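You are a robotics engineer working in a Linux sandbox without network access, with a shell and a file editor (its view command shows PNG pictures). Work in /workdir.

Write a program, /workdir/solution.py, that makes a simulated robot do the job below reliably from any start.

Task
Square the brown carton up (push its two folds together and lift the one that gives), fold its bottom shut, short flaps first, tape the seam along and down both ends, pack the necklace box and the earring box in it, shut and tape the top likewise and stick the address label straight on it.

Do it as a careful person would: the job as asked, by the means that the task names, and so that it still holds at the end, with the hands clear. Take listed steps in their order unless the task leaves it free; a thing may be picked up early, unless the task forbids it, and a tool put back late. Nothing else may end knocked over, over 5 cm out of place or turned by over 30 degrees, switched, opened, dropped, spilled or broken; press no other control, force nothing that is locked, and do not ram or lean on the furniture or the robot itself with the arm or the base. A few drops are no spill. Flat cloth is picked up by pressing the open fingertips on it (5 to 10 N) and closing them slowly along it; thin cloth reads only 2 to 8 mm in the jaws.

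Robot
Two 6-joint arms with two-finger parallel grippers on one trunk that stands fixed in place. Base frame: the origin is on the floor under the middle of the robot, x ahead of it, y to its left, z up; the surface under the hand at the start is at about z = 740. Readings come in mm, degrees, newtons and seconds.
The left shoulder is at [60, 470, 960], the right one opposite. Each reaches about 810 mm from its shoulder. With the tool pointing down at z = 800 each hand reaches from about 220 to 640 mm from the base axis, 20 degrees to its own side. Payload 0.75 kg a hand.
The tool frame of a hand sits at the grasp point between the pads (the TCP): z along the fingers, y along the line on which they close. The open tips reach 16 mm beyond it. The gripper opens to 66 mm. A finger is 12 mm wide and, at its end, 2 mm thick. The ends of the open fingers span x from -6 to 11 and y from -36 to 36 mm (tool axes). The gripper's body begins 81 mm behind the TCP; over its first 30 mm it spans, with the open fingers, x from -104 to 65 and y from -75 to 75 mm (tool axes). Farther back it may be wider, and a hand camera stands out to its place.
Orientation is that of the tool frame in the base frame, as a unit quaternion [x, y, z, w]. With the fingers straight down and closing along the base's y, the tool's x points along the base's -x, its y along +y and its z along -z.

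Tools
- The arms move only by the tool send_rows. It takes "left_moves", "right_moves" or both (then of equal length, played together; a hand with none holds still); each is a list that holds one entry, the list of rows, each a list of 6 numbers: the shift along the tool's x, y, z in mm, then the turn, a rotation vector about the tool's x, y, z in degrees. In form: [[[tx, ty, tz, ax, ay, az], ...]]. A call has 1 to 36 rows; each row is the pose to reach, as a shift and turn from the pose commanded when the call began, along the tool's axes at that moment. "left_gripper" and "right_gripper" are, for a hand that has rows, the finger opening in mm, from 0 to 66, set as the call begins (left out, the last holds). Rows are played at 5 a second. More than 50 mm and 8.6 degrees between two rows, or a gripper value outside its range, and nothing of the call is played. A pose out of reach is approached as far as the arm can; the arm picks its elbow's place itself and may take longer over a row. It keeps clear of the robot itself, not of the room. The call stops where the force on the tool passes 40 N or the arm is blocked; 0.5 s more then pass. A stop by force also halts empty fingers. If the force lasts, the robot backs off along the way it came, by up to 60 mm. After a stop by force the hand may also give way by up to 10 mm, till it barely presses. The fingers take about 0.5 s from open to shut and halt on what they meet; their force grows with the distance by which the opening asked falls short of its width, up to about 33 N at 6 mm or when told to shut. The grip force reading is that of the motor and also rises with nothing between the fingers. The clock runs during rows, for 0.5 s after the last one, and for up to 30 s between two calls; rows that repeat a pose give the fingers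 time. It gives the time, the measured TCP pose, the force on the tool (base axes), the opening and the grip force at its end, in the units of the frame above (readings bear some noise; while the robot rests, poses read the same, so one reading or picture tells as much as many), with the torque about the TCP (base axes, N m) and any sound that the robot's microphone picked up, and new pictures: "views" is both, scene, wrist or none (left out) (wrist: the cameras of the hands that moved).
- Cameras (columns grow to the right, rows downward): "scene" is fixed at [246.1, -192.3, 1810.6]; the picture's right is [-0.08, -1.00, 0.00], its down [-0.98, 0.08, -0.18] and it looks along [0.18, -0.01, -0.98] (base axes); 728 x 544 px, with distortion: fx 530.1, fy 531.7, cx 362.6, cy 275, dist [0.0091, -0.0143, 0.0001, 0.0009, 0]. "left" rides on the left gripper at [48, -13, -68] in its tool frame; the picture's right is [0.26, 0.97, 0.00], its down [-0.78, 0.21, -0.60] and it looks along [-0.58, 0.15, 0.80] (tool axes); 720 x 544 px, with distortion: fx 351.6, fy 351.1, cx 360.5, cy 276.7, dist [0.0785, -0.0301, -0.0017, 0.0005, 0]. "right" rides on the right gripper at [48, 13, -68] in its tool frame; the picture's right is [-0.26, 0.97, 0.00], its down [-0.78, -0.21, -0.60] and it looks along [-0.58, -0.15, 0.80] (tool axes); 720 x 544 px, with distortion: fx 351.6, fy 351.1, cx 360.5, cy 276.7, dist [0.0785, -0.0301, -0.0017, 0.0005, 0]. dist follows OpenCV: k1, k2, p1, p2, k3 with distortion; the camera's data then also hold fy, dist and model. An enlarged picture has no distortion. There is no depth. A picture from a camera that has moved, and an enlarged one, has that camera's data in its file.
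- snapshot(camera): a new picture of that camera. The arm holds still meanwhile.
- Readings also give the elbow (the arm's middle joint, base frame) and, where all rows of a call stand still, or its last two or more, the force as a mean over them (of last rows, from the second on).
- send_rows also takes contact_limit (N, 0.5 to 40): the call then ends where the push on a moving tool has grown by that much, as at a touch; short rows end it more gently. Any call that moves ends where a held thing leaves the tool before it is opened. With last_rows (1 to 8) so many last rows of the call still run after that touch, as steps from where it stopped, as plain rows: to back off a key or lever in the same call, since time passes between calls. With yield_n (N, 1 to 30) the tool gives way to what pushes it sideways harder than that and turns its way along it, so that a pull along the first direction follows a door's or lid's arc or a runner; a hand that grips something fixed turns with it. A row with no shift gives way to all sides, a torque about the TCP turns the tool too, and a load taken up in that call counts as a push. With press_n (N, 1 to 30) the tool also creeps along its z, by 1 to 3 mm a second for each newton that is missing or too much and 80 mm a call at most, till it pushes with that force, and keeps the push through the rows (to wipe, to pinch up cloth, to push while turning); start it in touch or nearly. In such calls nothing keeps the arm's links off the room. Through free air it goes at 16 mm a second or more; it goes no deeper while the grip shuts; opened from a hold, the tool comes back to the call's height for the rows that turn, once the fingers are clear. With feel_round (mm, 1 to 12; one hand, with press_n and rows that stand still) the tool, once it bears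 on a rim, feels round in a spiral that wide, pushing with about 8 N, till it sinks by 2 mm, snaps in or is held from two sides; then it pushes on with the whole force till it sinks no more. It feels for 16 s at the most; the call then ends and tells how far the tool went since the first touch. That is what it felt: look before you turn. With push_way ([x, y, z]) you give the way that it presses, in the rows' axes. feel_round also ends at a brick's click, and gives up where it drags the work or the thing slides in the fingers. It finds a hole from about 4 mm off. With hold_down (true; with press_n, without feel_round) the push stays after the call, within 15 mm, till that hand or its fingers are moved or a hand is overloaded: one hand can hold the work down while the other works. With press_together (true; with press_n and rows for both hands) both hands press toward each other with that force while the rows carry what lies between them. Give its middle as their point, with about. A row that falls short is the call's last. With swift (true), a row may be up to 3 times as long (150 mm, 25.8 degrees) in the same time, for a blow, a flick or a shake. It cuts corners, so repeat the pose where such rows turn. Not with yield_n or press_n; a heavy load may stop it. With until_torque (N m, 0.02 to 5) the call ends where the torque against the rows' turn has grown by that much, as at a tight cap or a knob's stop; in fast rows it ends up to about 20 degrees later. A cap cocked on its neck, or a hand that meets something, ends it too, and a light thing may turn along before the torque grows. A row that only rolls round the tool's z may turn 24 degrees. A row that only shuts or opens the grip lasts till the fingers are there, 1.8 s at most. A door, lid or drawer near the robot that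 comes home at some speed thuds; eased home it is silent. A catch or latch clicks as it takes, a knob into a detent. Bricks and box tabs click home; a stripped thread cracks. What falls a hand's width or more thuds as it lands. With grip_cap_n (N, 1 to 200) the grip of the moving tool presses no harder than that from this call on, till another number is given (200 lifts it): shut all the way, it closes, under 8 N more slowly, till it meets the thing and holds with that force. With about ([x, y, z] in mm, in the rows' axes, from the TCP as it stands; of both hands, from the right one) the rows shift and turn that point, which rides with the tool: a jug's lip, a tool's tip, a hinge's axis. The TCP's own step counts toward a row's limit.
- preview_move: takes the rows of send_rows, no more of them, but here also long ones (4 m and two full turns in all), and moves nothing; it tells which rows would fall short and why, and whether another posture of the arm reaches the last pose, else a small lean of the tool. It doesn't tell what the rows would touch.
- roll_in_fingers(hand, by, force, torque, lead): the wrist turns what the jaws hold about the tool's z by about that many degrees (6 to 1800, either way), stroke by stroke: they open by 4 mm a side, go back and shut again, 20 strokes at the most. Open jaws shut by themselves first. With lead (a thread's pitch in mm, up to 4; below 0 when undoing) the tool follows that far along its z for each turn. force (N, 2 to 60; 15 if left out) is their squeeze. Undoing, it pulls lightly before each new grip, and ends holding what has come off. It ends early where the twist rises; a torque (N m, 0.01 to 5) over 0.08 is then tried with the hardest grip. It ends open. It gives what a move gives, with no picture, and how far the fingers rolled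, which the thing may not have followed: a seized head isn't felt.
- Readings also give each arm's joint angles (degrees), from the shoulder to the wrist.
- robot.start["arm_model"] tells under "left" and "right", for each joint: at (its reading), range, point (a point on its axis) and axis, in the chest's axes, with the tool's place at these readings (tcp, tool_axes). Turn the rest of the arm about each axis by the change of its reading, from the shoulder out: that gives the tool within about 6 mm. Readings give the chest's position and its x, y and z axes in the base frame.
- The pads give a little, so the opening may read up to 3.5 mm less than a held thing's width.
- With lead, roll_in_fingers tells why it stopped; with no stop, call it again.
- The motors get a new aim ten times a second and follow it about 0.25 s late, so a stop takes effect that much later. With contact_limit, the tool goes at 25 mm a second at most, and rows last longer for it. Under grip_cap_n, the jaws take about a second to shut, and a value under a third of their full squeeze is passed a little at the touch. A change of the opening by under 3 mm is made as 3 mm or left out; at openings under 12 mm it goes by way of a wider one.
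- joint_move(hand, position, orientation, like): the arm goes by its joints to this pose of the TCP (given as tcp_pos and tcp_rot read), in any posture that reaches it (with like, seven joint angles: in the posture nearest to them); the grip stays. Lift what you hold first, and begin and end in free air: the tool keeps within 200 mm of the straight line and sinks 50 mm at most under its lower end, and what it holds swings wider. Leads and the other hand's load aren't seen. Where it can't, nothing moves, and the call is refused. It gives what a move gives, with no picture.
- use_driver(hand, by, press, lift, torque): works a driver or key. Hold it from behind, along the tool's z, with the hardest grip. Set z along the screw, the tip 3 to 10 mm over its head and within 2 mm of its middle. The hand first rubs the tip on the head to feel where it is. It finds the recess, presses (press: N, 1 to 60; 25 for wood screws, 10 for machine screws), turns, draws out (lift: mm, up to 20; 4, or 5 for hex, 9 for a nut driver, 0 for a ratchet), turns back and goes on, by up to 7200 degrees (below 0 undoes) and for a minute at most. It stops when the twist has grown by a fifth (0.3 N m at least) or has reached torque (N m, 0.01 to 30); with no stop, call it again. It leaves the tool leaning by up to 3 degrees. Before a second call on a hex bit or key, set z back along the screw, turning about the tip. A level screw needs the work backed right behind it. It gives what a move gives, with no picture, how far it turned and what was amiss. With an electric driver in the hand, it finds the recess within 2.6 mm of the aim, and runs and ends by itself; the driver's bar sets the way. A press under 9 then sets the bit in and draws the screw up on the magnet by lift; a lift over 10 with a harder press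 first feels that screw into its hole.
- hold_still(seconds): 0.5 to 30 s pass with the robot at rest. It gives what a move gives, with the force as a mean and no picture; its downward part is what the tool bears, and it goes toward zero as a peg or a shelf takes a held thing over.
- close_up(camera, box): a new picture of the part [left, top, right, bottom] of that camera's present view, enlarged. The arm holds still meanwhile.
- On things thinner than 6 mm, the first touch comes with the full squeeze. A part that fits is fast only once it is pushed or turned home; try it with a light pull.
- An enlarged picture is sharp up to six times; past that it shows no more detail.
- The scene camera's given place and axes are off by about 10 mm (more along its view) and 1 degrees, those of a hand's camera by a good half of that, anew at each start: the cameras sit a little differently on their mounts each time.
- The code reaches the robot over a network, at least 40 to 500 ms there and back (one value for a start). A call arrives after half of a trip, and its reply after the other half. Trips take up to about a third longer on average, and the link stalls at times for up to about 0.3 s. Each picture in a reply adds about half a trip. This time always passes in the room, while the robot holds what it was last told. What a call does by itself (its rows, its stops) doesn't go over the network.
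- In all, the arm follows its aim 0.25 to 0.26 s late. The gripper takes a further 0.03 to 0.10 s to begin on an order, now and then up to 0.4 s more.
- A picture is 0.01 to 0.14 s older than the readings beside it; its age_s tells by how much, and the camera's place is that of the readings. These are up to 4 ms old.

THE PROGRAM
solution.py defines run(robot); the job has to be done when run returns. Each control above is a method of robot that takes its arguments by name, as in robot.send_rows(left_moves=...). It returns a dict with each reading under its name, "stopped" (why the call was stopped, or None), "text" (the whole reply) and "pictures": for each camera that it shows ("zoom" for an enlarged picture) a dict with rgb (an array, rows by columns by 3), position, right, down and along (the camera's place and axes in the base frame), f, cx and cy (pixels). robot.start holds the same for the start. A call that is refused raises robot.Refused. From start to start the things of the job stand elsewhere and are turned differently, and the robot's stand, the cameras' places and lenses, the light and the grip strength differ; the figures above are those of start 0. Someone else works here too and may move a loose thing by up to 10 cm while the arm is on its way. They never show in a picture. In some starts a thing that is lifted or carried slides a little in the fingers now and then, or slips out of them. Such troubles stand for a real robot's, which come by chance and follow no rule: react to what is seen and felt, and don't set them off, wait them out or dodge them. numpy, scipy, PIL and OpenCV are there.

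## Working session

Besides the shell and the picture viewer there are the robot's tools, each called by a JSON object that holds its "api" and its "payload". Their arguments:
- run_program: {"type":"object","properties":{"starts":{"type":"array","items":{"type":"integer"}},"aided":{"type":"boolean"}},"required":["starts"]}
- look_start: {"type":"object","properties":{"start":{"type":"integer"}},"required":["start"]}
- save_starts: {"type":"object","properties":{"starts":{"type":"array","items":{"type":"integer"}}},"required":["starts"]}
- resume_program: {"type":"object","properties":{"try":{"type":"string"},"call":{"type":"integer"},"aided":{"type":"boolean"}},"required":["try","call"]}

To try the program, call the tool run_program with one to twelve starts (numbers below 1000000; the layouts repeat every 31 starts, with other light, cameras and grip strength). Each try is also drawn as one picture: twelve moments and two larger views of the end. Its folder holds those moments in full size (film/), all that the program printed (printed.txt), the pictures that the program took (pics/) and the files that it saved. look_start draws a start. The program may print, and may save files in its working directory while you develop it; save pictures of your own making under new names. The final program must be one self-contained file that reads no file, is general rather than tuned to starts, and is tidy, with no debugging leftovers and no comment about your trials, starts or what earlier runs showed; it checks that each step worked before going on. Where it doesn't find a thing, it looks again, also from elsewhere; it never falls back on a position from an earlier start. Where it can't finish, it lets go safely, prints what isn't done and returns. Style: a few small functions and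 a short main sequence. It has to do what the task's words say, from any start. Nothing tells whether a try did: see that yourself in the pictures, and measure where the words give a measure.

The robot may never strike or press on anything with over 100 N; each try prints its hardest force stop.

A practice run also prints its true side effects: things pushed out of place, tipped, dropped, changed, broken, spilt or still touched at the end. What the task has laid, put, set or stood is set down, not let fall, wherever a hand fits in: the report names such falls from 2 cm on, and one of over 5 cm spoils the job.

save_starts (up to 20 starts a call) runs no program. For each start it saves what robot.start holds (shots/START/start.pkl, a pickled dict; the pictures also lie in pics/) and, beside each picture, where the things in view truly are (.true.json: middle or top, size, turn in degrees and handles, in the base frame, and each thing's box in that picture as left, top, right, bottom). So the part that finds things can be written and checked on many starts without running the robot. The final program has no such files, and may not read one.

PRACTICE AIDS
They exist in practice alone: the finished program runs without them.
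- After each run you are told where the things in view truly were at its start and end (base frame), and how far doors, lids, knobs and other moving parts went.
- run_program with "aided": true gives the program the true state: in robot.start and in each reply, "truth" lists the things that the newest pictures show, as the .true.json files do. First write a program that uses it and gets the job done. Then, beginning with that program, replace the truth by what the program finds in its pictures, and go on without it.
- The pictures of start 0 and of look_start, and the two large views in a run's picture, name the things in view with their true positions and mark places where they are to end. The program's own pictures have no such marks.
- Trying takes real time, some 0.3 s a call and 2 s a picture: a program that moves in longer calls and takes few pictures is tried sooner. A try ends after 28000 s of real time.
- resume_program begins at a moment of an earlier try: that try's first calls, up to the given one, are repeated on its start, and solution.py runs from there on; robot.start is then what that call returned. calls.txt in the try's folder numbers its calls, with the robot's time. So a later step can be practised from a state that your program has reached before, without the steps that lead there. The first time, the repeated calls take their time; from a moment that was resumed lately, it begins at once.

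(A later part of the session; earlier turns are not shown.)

View /workdir/runs/107_start79/film.png

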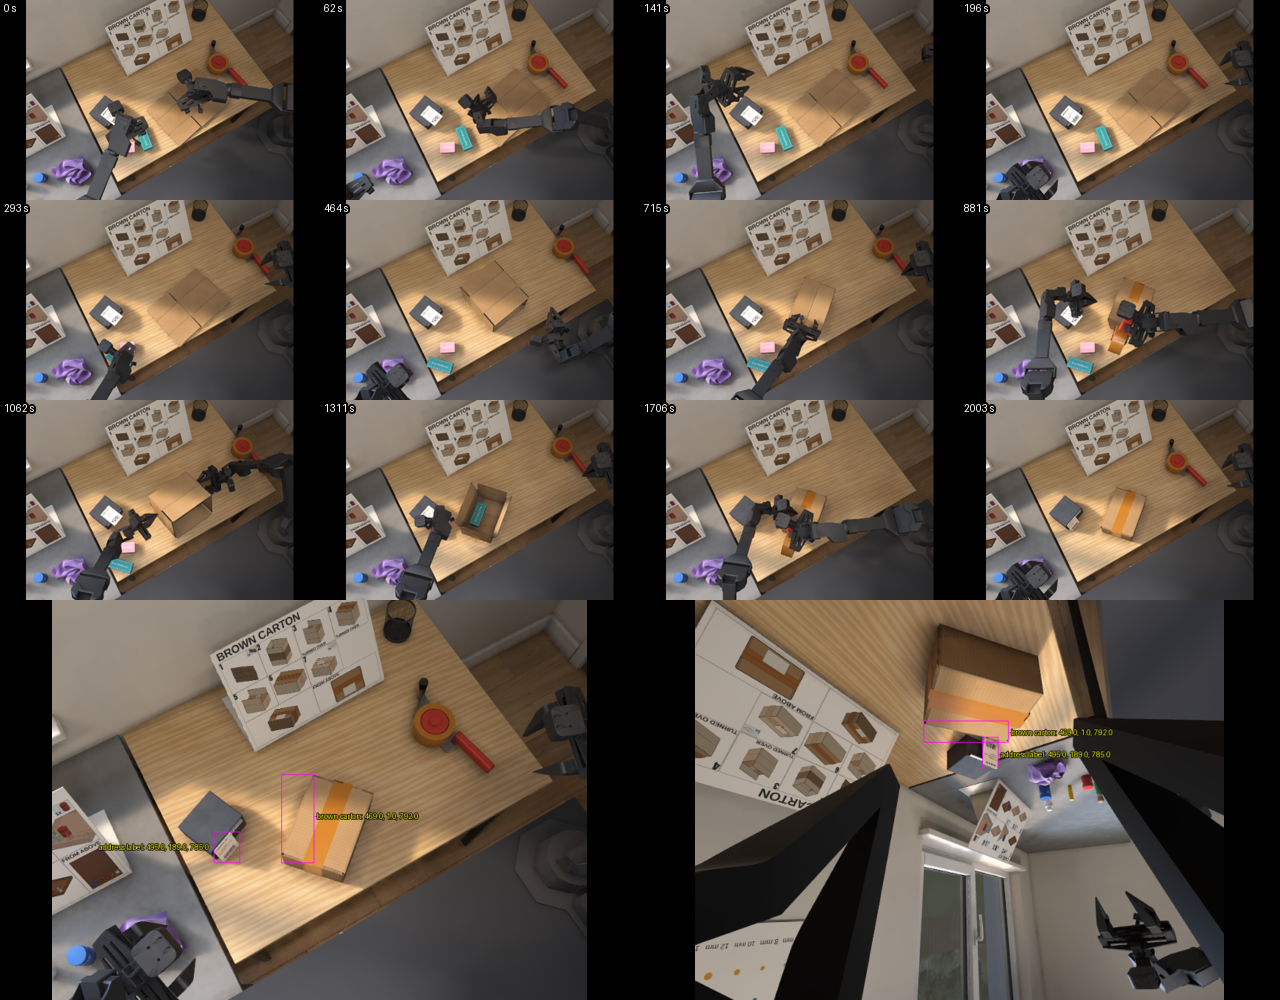

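View /workdir/runs/107_start83/film.png

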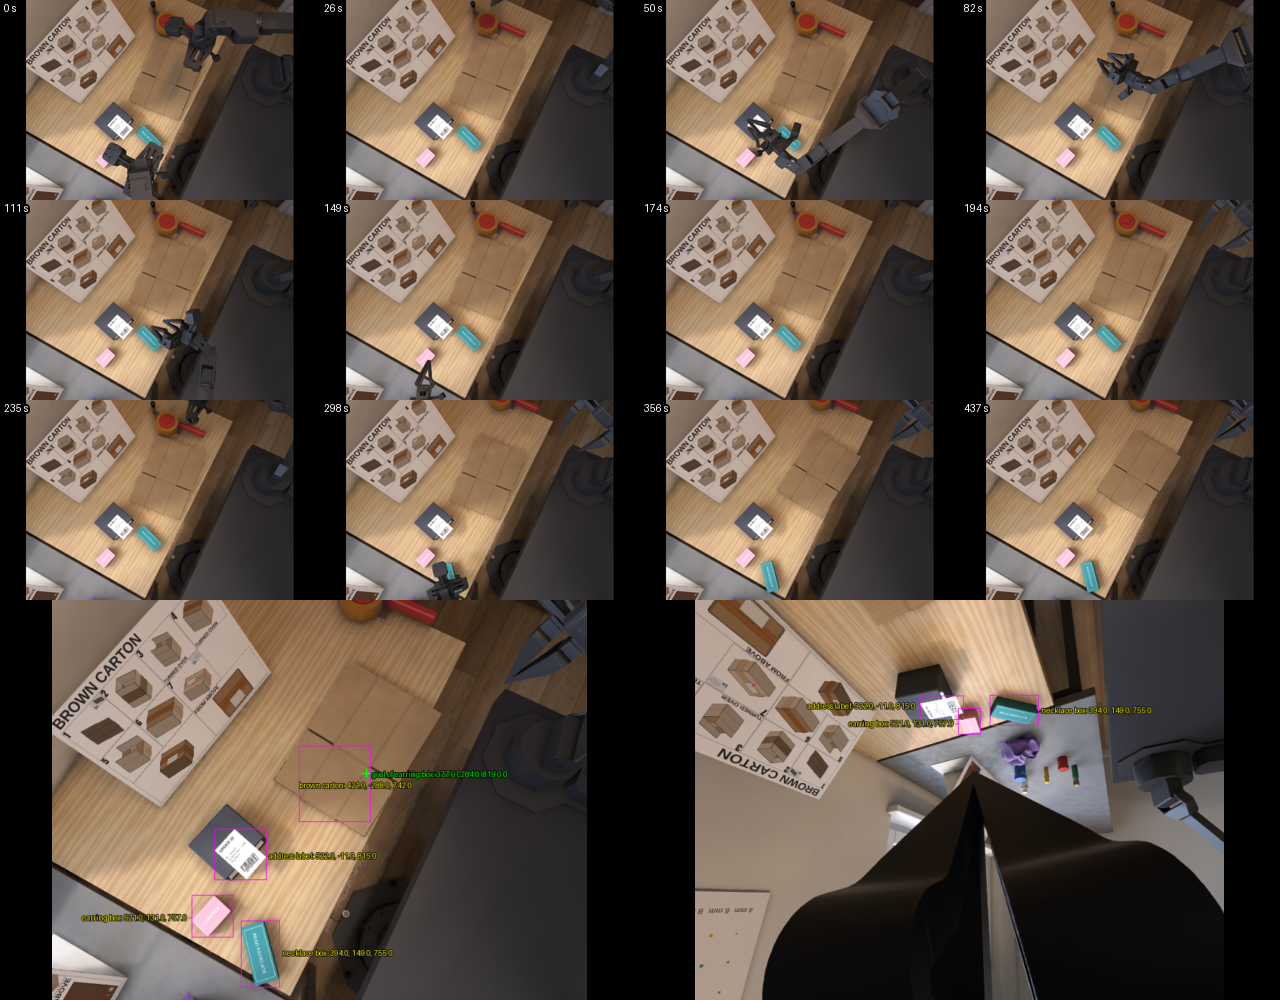

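```bash
cd /workdir; wc -l src/*; cat mks mkr lg; ls dev; ls runs/107_start79; head -30 runs/107_start79/calls.txt
```

```text
    30 src/dv_b1.py
    20 src/dv_c1.py
    18 src/dv_c2.py
    23 src/dv_c3.py
    24 src/dv_c4.py
    28 src/dv_hooks.py
   134 src/dv_run.py
    20 src/dv_survey.py
   216 src/s1_geometry.py
   227 src/s2_robot.py
   207 src/s3_room.py
   139 src/s4_calib.py
   211 src/s5_vision.py
   238 src/s6_things.py
   155 src/s7_senses.py
   569 src/s8_a_carton.py
   393 src/s8_b_tape.py
   166 src/s9_main.py
  2818 total
#!/bin/sh
cd /workdir; cat src/s[0-9]_*.py $(for f in "$@"; do echo src/dv_$f.py; done) > solution.py; python3 -m py_compile solution.py
#!/bin/sh
# ./mkr [RUN CALL] ; env LAST, RECOVER
cd /workdir; R=None; [ -n "$1" ] && R="('$1', $2)"
(cat src/s[0-9]_*.py src/dv_hooks.py src/dv_run.py; echo "RESUME = $R; LAST = ${LAST:-len(STEPS)}; RECOVER = ${RECOVER:-2}"; [ -n "$EXTRA" ] && cat src/dv_$EXTRA.py) > solution.py; python3 -m py_compile solution.py
#!/bin/sh
# ./lg RUN FROMCALL TOCALL [grep -v pattern]
awk -v a=$2 -v b=$3 '$1>=a && $1<=b' /workdir/runs/$1/log.txt | grep -v "${4:-   plan }" | sed -e 's/  */ /g' -e 's/\[ /[/g' -e 's/\. / /g' -e 's/\.\]/]/g' -e 's/\.0\b//g' -e 's/, /,/g' -e 's/ shear [0-9]*\/None//' -e 's/tilt 90 //' -e 's/engage</e</; s/leave</l</; s/ carton / /' -e 's/^\([0-9]*\) [0-9]*s/\1/' | cut -c1-${W:-150}
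cal1.py
cal2.py
cal3.py
caldata.pkl
calib.py
col.py
colstat.py
cp.py
d1.py
d2.py
d3.py
d4.py
d5.py
d6.py
d7.py
d8.py
dry.py
drycal.py
e1.py
e10.py
e11.py
e12.py
e13.py
e14.py
e15.py
e16.py
e17.py
e18.py
e19.py
e2.py
e20.py
e21.py
e22.py
e23.py
e24.py
e25.py
e26.py
e27.py
e28.py
e29.py
e3.py
e30.py
e31.py
e32.py
e33.py
e34.py
e35.py
e36.py
e37.py
e38.py
e39.py
e4.py
e40.py
e41.py
e42.py
e43.py
e44.py
e45.py
e46.py
e47.py
e48.py
e49.py
e5.py
e50.py
e51.py
e52.py
e53.py
e6.py
e7.py
e8.py
e9.py
ed.py
ev.py
ev2.py
id.py
id2.py
k1.py
k2.py
k3.py
k4.py
k5.py
k6.py
k7.py
lay.py
layouts.pkl
leaf.png
leans.py
lib0.py
lib1.py
m1.py
p1.py
p2.py
p3.py
p4.py
p5.py
p6.py
p7.py
p8.py
q1.py
q2.py
rc.py
rc10.py
rc11.py
rc2.py
rc3.py
rc4.py
rc5.py
rc6.py
rc7.py
rc8.py
rc9.py
seat.py
sheet.py
t1.py
t2.py
t_cal.py
tools.py
tp.py
vis0.py
vw.py
calls.txt
film
film.png
pics
printed.txt
solution.py
1 0.9 s joint_move
2 2.0 s joint_move
3 6.6 s send_rows
4 11.3 s send_rows
5 13.1 s hold_still
6 13.5 s snapshot
7 17.1 s send_rows
8 18.9 s hold_still
9 19.3 s snapshot
10 25.9 s send_rows
11 27.7 s hold_still
12 28.0 s snapshot
13 30.9 s send_rows
14 32.8 s hold_still
15 33.1 s snapshot
16 35.8 s send_rows
17 43.8 s send_rows
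18 48.1 s send_rows
19 50.0 s send_rows
20 51.8 s hold_still
21 52.1 s snapshot
22 54.4 s send_rows
23 62.0 s send_rows
24 63.8 s hold_still
25 64.2 s snapshot
26 67.8 s send_rows
27 69.7 s hold_still
28 70.0 s snapshot
29 74.8 s send_rows
30 76.6 s hold_still
```

```bash
cd /workdir && wc -c src/s[0-9]*; cat src/s1_geometry.py src/s2_robot.py
```

```text
  6633 src/s1_geometry.py
 11348 src/s2_robot.py
  9059 src/s3_room.py
  6996 src/s4_calib.py
 11004 src/s5_vision.py
 10605 src/s6_things.py
  7888 src/s7_senses.py
 28061 src/s8_a_carton.py
 17542 src/s8_b_tape.py
  5412 src/s9_main.py
114548 total
"""Square a flat carton, tape its bottom, pack two boxes, tape its top and label it.

Lengths are in mm, angles in degrees, forces in newtons. A pose is (position, rotation matrix) in the base frame.
"""
import copy
import itertools
from contextlib import suppress
from functools import partial, reduce

import cv2
import numpy as np
from scipy.optimize import least_squares
from scipy.spatial.transform import Rotation

X, Y, Z = np.eye(3)
TABLE = 740


class Trouble(Exception):
    """A step can't go on as planned."""


class NoWay(Trouble):
    """An arm can't reach a pose, or not without touching something."""


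class Dropped(Trouble):
    """What a hand held has left its fingers."""


class Lost(Trouble):
    """A thing isn't where or how it was expected."""


# ---------------------------------------------------------------- geometry

def sin(deg):
    return np.sin(np.radians(deg))


def cos(deg):
    return np.cos(np.radians(deg))


def wrap(deg, period=360):
    return (deg + period / 2) % period - period / 2


def lack(have, need):
    return max(0, need - have)


def norm(v):
    return np.linalg.norm(v)


def unit(v):
    return np.asarray(v, float) / norm(v)


def heading(v):
    return np.degrees(np.arctan2(v[1], v[0]))


def cross(a, b):
    return np.array([a[1] * b[2] - a[2] * b[1], a[2] * b[0] - a[0] * b[2], a[0] * b[1] - a[1] * b[0]])


def rx(deg):
    c, s = cos(deg), sin(deg)
    return np.array([[1, 0, 0], [0, c, -s], [0, s, c]])


def ry(deg):
    c, s = cos(deg), sin(deg)
    return np.array([[c, 0, s], [0, 1, 0], [-s, 0, c]])


def rz(deg):
    c, s = cos(deg), sin(deg)
    return np.array([[c, -s, 0], [s, c, 0], [0, 0, 1]])


def frame(z, y):
    """Axes with this z, and a y as near to the given one as can be."""
    z = unit(z)
    y = unit(y - z * np.dot(y, z))
    return np.column_stack([cross(y, z), y, z])


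def angle_between(A, B):
    return np.degrees(np.arccos(np.clip((np.sum(A * B) - 1) / 2, -1, 1)))


def turn_between(A, B):
    return Rotation.from_matrix(A.T @ B).as_rotvec()


def between(a, b, t):
    return a[0] + (b[0] - a[0]) * t, a[1] @ Rotation.from_rotvec(turn_between(a[1], b[1]) * t).as_matrix()


def shifted(pose, by):
    return pose[0] + by, *pose[1:]


def wrench(force, lever):
    return np.r_[force, cross(lever, force) / 1000]


DOWN = frame(-Z, Y)


def aimed(bearing, dip, roll=0):
    """A tool that points along the bearing and dips. Without roll it closes level and its motor is on top."""
    return rz(bearing) @ ry(dip - 90) @ DOWN @ rz(roll)


def tip_at(point, R, force=np.zeros(3), side=0):
    """Pose that puts the fingertips' end at the point, with the load of a force that acts on them there."""
    lever = R @ [4, side, 16]
    return point - lever, R, wrench(force, lever)


# ---------------------------------------------------------------- the arms' kinematics

SIDE = {'left': 1, 'right': -1}
UPPER_ARM, FOREARM, HAND = 305.9, 300.0, 199.8
LOWEST, HIGHEST = np.array([[-175., -104, 2, -175, -105, -175], [175, 70, 178, 175, 126, 175]])
FLANGE = ry(90)


def other(hand):
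    return 'left' if hand == 'right' else 'right'


def shoulder(hand):
    return np.array([60., 470 * SIDE[hand], 960])


def chain(hand, q):
    """The tool's pose, the joints' axes and a point on each."""
    s, base = SIDE[hand], shoulder(hand)
    turret = rz(-s * q[0])
    elbow = base + turret @ ry(q[1] - 78.75)[:, 0] * UPPER_ARM
    fore = turret @ ry(q[1] + q[2] - 90)
    wrist = elbow + fore[:, 0] * FOREARM
    fork = fore @ rx(-s * q[3])
    R = fork @ ry(q[4]) @ rx(-s * q[5]) @ FLANGE
    axes = np.array([-s * Z, turret[:, 1], turret[:, 1], -s * fore[:, 0], fork[:, 1], -s * R[:, 2]])
    return wrist + R[:, 2] * HAND, R, axes, np.array([base, base, elbow, wrist, wrist, wrist])


def forward(hand, q):
    return chain(hand, q)[:2]


def postures(hand, p, R):
    """The joint angles that reach a pose, with the wrist bent either way."""
    s = SIDE[hand]
    w = p - R[:, 2] * HAND - shoulder(hand)
    d = norm(w)
    if not 20 < d < UPPER_ARM + FOREARM - .5:
        return []
    bearing, rise = heading(w), np.degrees(np.arcsin(w[2] / d))
    upper = rise + np.degrees(np.arccos((UPPER_ARM ** 2 + d * d - FOREARM ** 2) / (2 * UPPER_ARM * d)))
    fore = rise - np.degrees(np.arccos((FOREARM ** 2 + d * d - UPPER_ARM ** 2) / (2 * FOREARM * d)))
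    M = (rz(bearing) @ ry(-fore)).T @ R @ FLANGE.T
    a, b, c = heading([-M[2, 0], M[1, 0]]), np.degrees(np.arccos(np.clip(M[0, 0], -1, 1))), heading([M[0, 2], M[0, 1]])
    arm = [-s * bearing, 78.75 - upper, 11.25 + upper - fore]
    return [np.array(arm + [wrap(-s * (a + k)), sign * b, wrap(-s * (c + k))]) for k, sign in ((0, 1), (180, -1))]


def inverse(hand, pose, near):
    return min(postures(hand, *pose[:2]), key=lambda q: np.abs(q - near).sum(), default=None)


def stood(hand, pose, footing):
    """Where a pose comes to lie if the arm's foot is shifted (x, y, z) and tilted (about x, y) a little."""
    turn = rx(footing[3]) @ ry(footing[4])
    return shoulder(hand) + footing[:3] + turn @ (pose[0] - shoulder(hand)), turn @ pose[1]


def on_footing(hand, q, footing):
    """Joint angles that put the tool of a faultless arm where q puts it on that footing."""
    new = inverse(hand, stood(hand, forward(hand, q), footing), q)
    return q if new is None or np.abs(new - q).max() > 20 else new


def overstretch(hand, pose, need):
    """How much the elbow's bend lacks of the need. Near a straight elbow, forces read far too high."""
    return lack(min((q[2] for q in postures(hand, *pose[:2])), default=0), need)


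def joint_margin(q):
    return -99 if q is None else min((q - LOWEST).min(), (HIGHEST - q).min(), q[2] - 12)


SAG = np.array([0, -.22, -.11, -.67, -.66, 0])
GIVE = np.array([.18, .18, .2, .75, .75, 2.3])
FRICTION, LOAD_FRICTION = np.array([[.17, .49, .12, .14, .17, .15], [0, .09, .09, 0, 0, 0]])


def joint_lag(hand, q, way, load):
    """How far the soft joints must be told beyond q, given the way they last moved and the load on the tool."""
    p, R, axes, points = chain(hand, q)
    _, _, elbow, wrist = points[:4]
    masses = ((.8, (points[0] + elbow) / 2, 2), (.3, elbow * .7 + wrist * .3, 3), (.4, elbow * .2 + wrist * .8, 4),
              (.15, wrist + R[:, 2] * 50, 5), (.55, p - R @ [10, 0, 105], 6))
    own = np.zeros(6)
    for mass, place, count in masses:
        own[:count] += mass * .00981 * (np.cross(place - points, -Z) * axes).sum(1)[:count]
    extra = np.cross(axes, p - points) @ load[:3] / 1000 + axes @ load[3:]
    return SAG * own - GIVE * extra + way * (FRICTION + LOAD_FRICTION * np.abs(own + extra))


# ---------------------------------------------------------------- moving and looking

class Arm:
    """An arm in true poses: its readings and commands are corrected for its offsets and footing, for sag and friction."""

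    def __init__(self, hand):
        self.hand, self.command = hand, None
        self.offsets, self.bias, self.way, self.load = np.zeros((4, 6))
        self.mount, self.footing = np.zeros((2, 5))
        self.held, self.busy, self.felt = None, False, 0

    def read(self, reply):
        hand = self.hand
        self.told = np.array(reply[hand + '_tcp_pos']), Rotation.from_quat(reply[hand + '_tcp_rot']).as_matrix()
        coarse = np.delete(np.array(reply[hand + '_joint angles'], float), 2)
        fine = inverse(hand, self.told, coarse)
        self.raw = fine if fine is not None and np.abs(fine - coarse).max() < 1 else coarse
        self.q = on_footing(hand, self.raw + self.offsets, self.footing)
        self.opening = reply[hand + '_opening']

    @property
    def pose(self):
        return forward(self.hand, self.q)

    @property
    def aim(self):
        return forward(self.hand, self.goal)

    def cargo(self):
        """What it holds, as boxes in the tool's frame."""
        return self.held.boxes() if self.held else []

    def stand(self):
        """Stop pushing against the friction in shoulder and elbow, which reads as a force on the tool."""
        self.way[1:3] = 0

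    def order(self, q, load=np.zeros(6)):
        """Make q the goal and give the pose to command for it."""
        self.way = np.clip(self.way + (q - self.goal) / .15, -1, 1)
        self.goal, self.load = q, load
        if self.held:
            load = load + wrench(-Z * self.held.weight, self.aim[1] @ self.held.at(*self.held.middle))
        raw = on_footing(self.hand, q, -self.footing) - self.offsets
        return forward(self.hand, raw + joint_lag(self.hand, q, self.way, load) + self.bias)


class Bot:
    """Both arms, the cameras and the microphone."""

    def __init__(self, robot):
        self.robot, self.sounds, self.scene_error, self.whole_views = robot, [], np.zeros(6), {}
        self.at_rest, self.fell_short = True, False
        self.arms = {hand: Arm(hand) for hand in SIDE}
        self.left, self.right = self.arms.values()
        for arm in self.arms.values():
            arm.read(robot.start)

    def call(self, control, **arguments):
        try:
            reply = getattr(self.robot, control)(**arguments)
        except self.robot.Refused as refusal:
            raise NoWay(f'{control} was refused: {refusal}') from None
        self.at_rest = control not in ('send_rows', 'joint_move')
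        self.fell_short |= 'out of reach' in reply['text']
        if 'left_tcp_pos' in reply:
            for arm in self.arms.values():
                arm.read(reply)
        self.sounds += (reply.get('heard') or '').replace(',', ' ').split()
        return reply

    def jump(self, hand, q=None):
        """Go to q by the joints, or stay. Afterwards the commanded pose is known."""
        arm = self.arms[hand]
        arm.goal, arm.bias = arm.q, np.zeros(6)
        q = arm.q if q is None else q
        p, R = arm.command = arm.order(q)
        try:
            self.call('joint_move', hand=hand, position=p.tolist(), like=np.insert(q - arm.offsets, 2, 0).tolist(),
                      orientation=Rotation.from_matrix(R).as_quat().tolist())
        except NoWay:
            arm.goal, arm.command = arm.q, arm.told

    def play(self, commands, grips=None, **options):
        """Send commanded poses, a list for each hand that moves, in rows that the robot accepts."""
        rows = {hand: [self.arms[hand].command] for hand in commands}
        for step in zip(*commands.values()):
            pairs = [(row[-1], pose) for row, pose in zip(rows.values(), step)]
            parts = 1 + int(max(max(norm(a[0] - b[0]) / 48, angle_between(a[1], b[1]) / 8.2) for a, b in pairs))
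            for row, (a, b) in zip(rows.values(), pairs):
                row += [between(a, b, (k + 1) / parts) for k in range(parts)]
        for first in range(1, max(map(len, rows.values()), default=0), 36):
            arguments = {hand + '_gripper': opening for hand, opening in (grips or {}).items()}
            for hand, row in rows.items():
                (p0, R0), poses = self.arms[hand].command, row[first:first + 36]
                arguments[hand + '_moves'] = [[[*R0.T @ (p - p0), *np.degrees(turn_between(R0, R))] for p, R in poses]]
            try:
                stop = self.call('send_rows', **arguments, **options)['stopped']
            except NoWay as refusal:
                stop = str(refusal)
            if stop:
                for hand in SIDE:
                    self.jump(hand)
                raise (Dropped if 'left the tool' in stop else Trouble)(stop.split(';')[0])
            for hand, row in rows.items():
                self.arms[hand].command = row[first:first + 36][-1]

    def follow(self, paths, speed=20, turn=5):
        """Move straight through poses, at so many mm and degrees a row. A pose's third part is its expected load."""
        last = {hand: (*self.arms[hand].aim, self.arms[hand].load, self.arms[hand].goal) for hand in paths}
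        steps = {hand: [] for hand in paths}
        for stage in zip(*paths.values()):
            pairs = [(last[hand], (*pose, np.zeros(6))[:3]) for hand, pose in zip(paths, stage)]
            parts = max(max(norm(a[0] - b[0]) / speed, angle_between(a[1], b[1]) / turn, norm(a[2] - b[2]) / 2)
                        for a, b in pairs)
            for hand, (a, b) in zip(paths, pairs):
                q = a[3]
                for t in np.linspace(0, 1, int(parts) + 2)[1:]:
                    q = inverse(hand, between(a, b, t), q)
                    if q is None or (q < LOWEST).any() or (q > HIGHEST).any():
                        raise NoWay(f'the {hand} hand does not reach {b[0].round()}')
                    steps[hand].append((q, a[2] + (b[2] - a[2]) * t))
                last[hand] = (*b, q)
        self.play({hand: [self.arms[hand].order(*step) for step in way] for hand, way in steps.items()})

    def go(self, hand, *poses, **pace):
        self.follow({hand: poses}, **pace)

    def swing(self, goals, grips=None):
        """Move each hand's joints evenly to its goal."""
        rows = 1
        for hand, q in goals.items():
            poses = [forward(hand, step) for step in np.linspace(self.arms[hand].goal, q, 13)]
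            rows = max(rows, *(12 * max(norm(a[0] - b[0]) / 34, angle_between(a[1], b[1]) / 6.5)
                               for a, b in zip(poses, poses[1:])))
        ways = {hand: [*np.linspace(self.arms[hand].goal, q, int(rows) + 2)[1:], q] for hand, q in goals.items()}
        self.fell_short = False
        self.play({hand: [self.arms[hand].order(q) for q in way] for hand, way in ways.items()}, grips)
        if self.fell_short:
            for hand, q in goals.items():
                self.jump(hand, q)

    def grip(self, hand, opening, force=200):
        arm = self.arms[hand]
        self.play({hand: [arm.command] * 2}, {hand: opening}, **({'grip_cap_n': force} if opening < arm.opening else {}))

    def wait(self, seconds):
        self.call('hold_still', seconds=seconds)

    def settle(self, hand, within=1.2):
        """In free air, take out what the joints still lack of their goal."""
        arm = self.arms[hand]
        for _ in range(3):
            miss = arm.goal - arm.q
            if norm(arm.aim[0] - arm.pose[0]) < within and np.abs(miss).max() < .6:
                return
            large = np.abs(miss) > .06
            arm.bias = arm.bias + np.where(large & (miss * arm.way > 0), miss * .9, 0)
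            arm.way = np.where(large, np.sign(miss), arm.way)
            self.play({hand: [arm.order(arm.goal, arm.load)] * 2})

    def feel_table(self, hand, pose):
        """Lower a hand onto the table, which it ought to touch in the pose, and note by how much that is off."""
        arm = self.arms[hand]
        for height in np.arange(7, -25, -2.5):
            before = arm.pose[0][2]
            self.go(hand, shifted(pose, Z * height), speed=4)
            arm.felt = arm.pose[0][2] - pose[0][2]
            if arm.felt - height > 4.5 and before - arm.pose[0][2] < 1.2:
                return self.go(hand, shifted(pose, Z * (arm.felt + 8)), speed=6)
        raise Trouble('the table is not felt')

    def view(self, camera='scene', box=None):
        """A picture, taken once the soft arms have come to rest."""
        if not self.at_rest:
            self.wait(1)
        if box is None:
            picture = self.call('snapshot', camera=camera)['pictures'][camera]
        else:
            picture = self.call('close_up', camera=camera, box=[int(v) for v in box])['pictures']['zoom']
        arm = self.arms.get(camera)
        view = View(picture, camera, arm and arm.raw)
        view.eye = view.corrected(arm.mount, arm.offsets, arm.footing) if arm else view.corrected(self.scene_error)
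        view.arms = {hand: (arm.q, arm.opening) for hand, arm in self.arms.items()}
        if box is None:
            self.whole_views[camera] = view
        return view


class View:
    """A picture, freed of distortion, and its camera. The eye is the camera's true place and axes."""

    def __init__(self, picture, camera, q):
        self.camera, self.q = camera, q
        self.K = np.array([[picture['f'], 0, picture['cx']], [0, picture.get('fy', picture['f']), picture['cy']], Z])
        self.rgb = cv2.undistort(picture['rgb'], self.K, np.array(picture.get('dist', np.zeros(5)), float))
        self.size = np.array(self.rgb.shape[1::-1])
        axes = Rotation.from_matrix(np.column_stack([picture[k] for k in ('right', 'down', 'along')])).as_matrix()
        self.eye = self.told = np.array(picture['position'], float), axes

    def corrected(self, mount, offsets=None, footing=None):
        place, axes = self.told
        if self.q is None:
            return place + mount[:3], Rotation.from_rotvec(np.radians(mount[3:])).as_matrix() @ axes
        (p0, R0), (p1, R1) = forward(self.camera, self.q), stood(self.camera, forward(self.camera, self.q + offsets), footing)
        return p1 + R1 @ (R0.T @ (place - p0) + mount[:3]), R1 @ rx(mount[3]) @ ry(mount[4]) @ R0.T @ axes

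    def pixels(self, points, eye=None):
        place, axes = eye or self.eye
        seen = (np.asarray(points, float) - place) @ axes @ self.K.T
        return np.clip(seen[..., :2] / np.maximum(seen[..., 2:], 1e-3), -1e4, 1e4)

    def rays(self, pixels, eye=None):
        return np.column_stack([pixels, np.ones(len(pixels))]) @ np.linalg.inv(self.K).T @ (eye or self.eye)[1].T

    def on_plane(self, pixels, point, normal=Z, eye=None):
        place, rays = (eye or self.eye)[0], self.rays(pixels, eye)
        return place + rays * ((point - place) @ normal / (rays @ normal))[:, None]

    def sample(self, points, image=None):
        """The picture, or a map of its size, at a grid of points in the room."""
        return cv2.remap(self.rgb if image is None else image, self.pixels(points).astype(np.float32), None, cv2.INTER_LINEAR)

    def box_round(self, points):
        uv = self.pixels(points)
        return np.r_[np.clip(uv.min(0), 0, self.size - 40), np.clip(uv.max(0), 40, self.size)]
```

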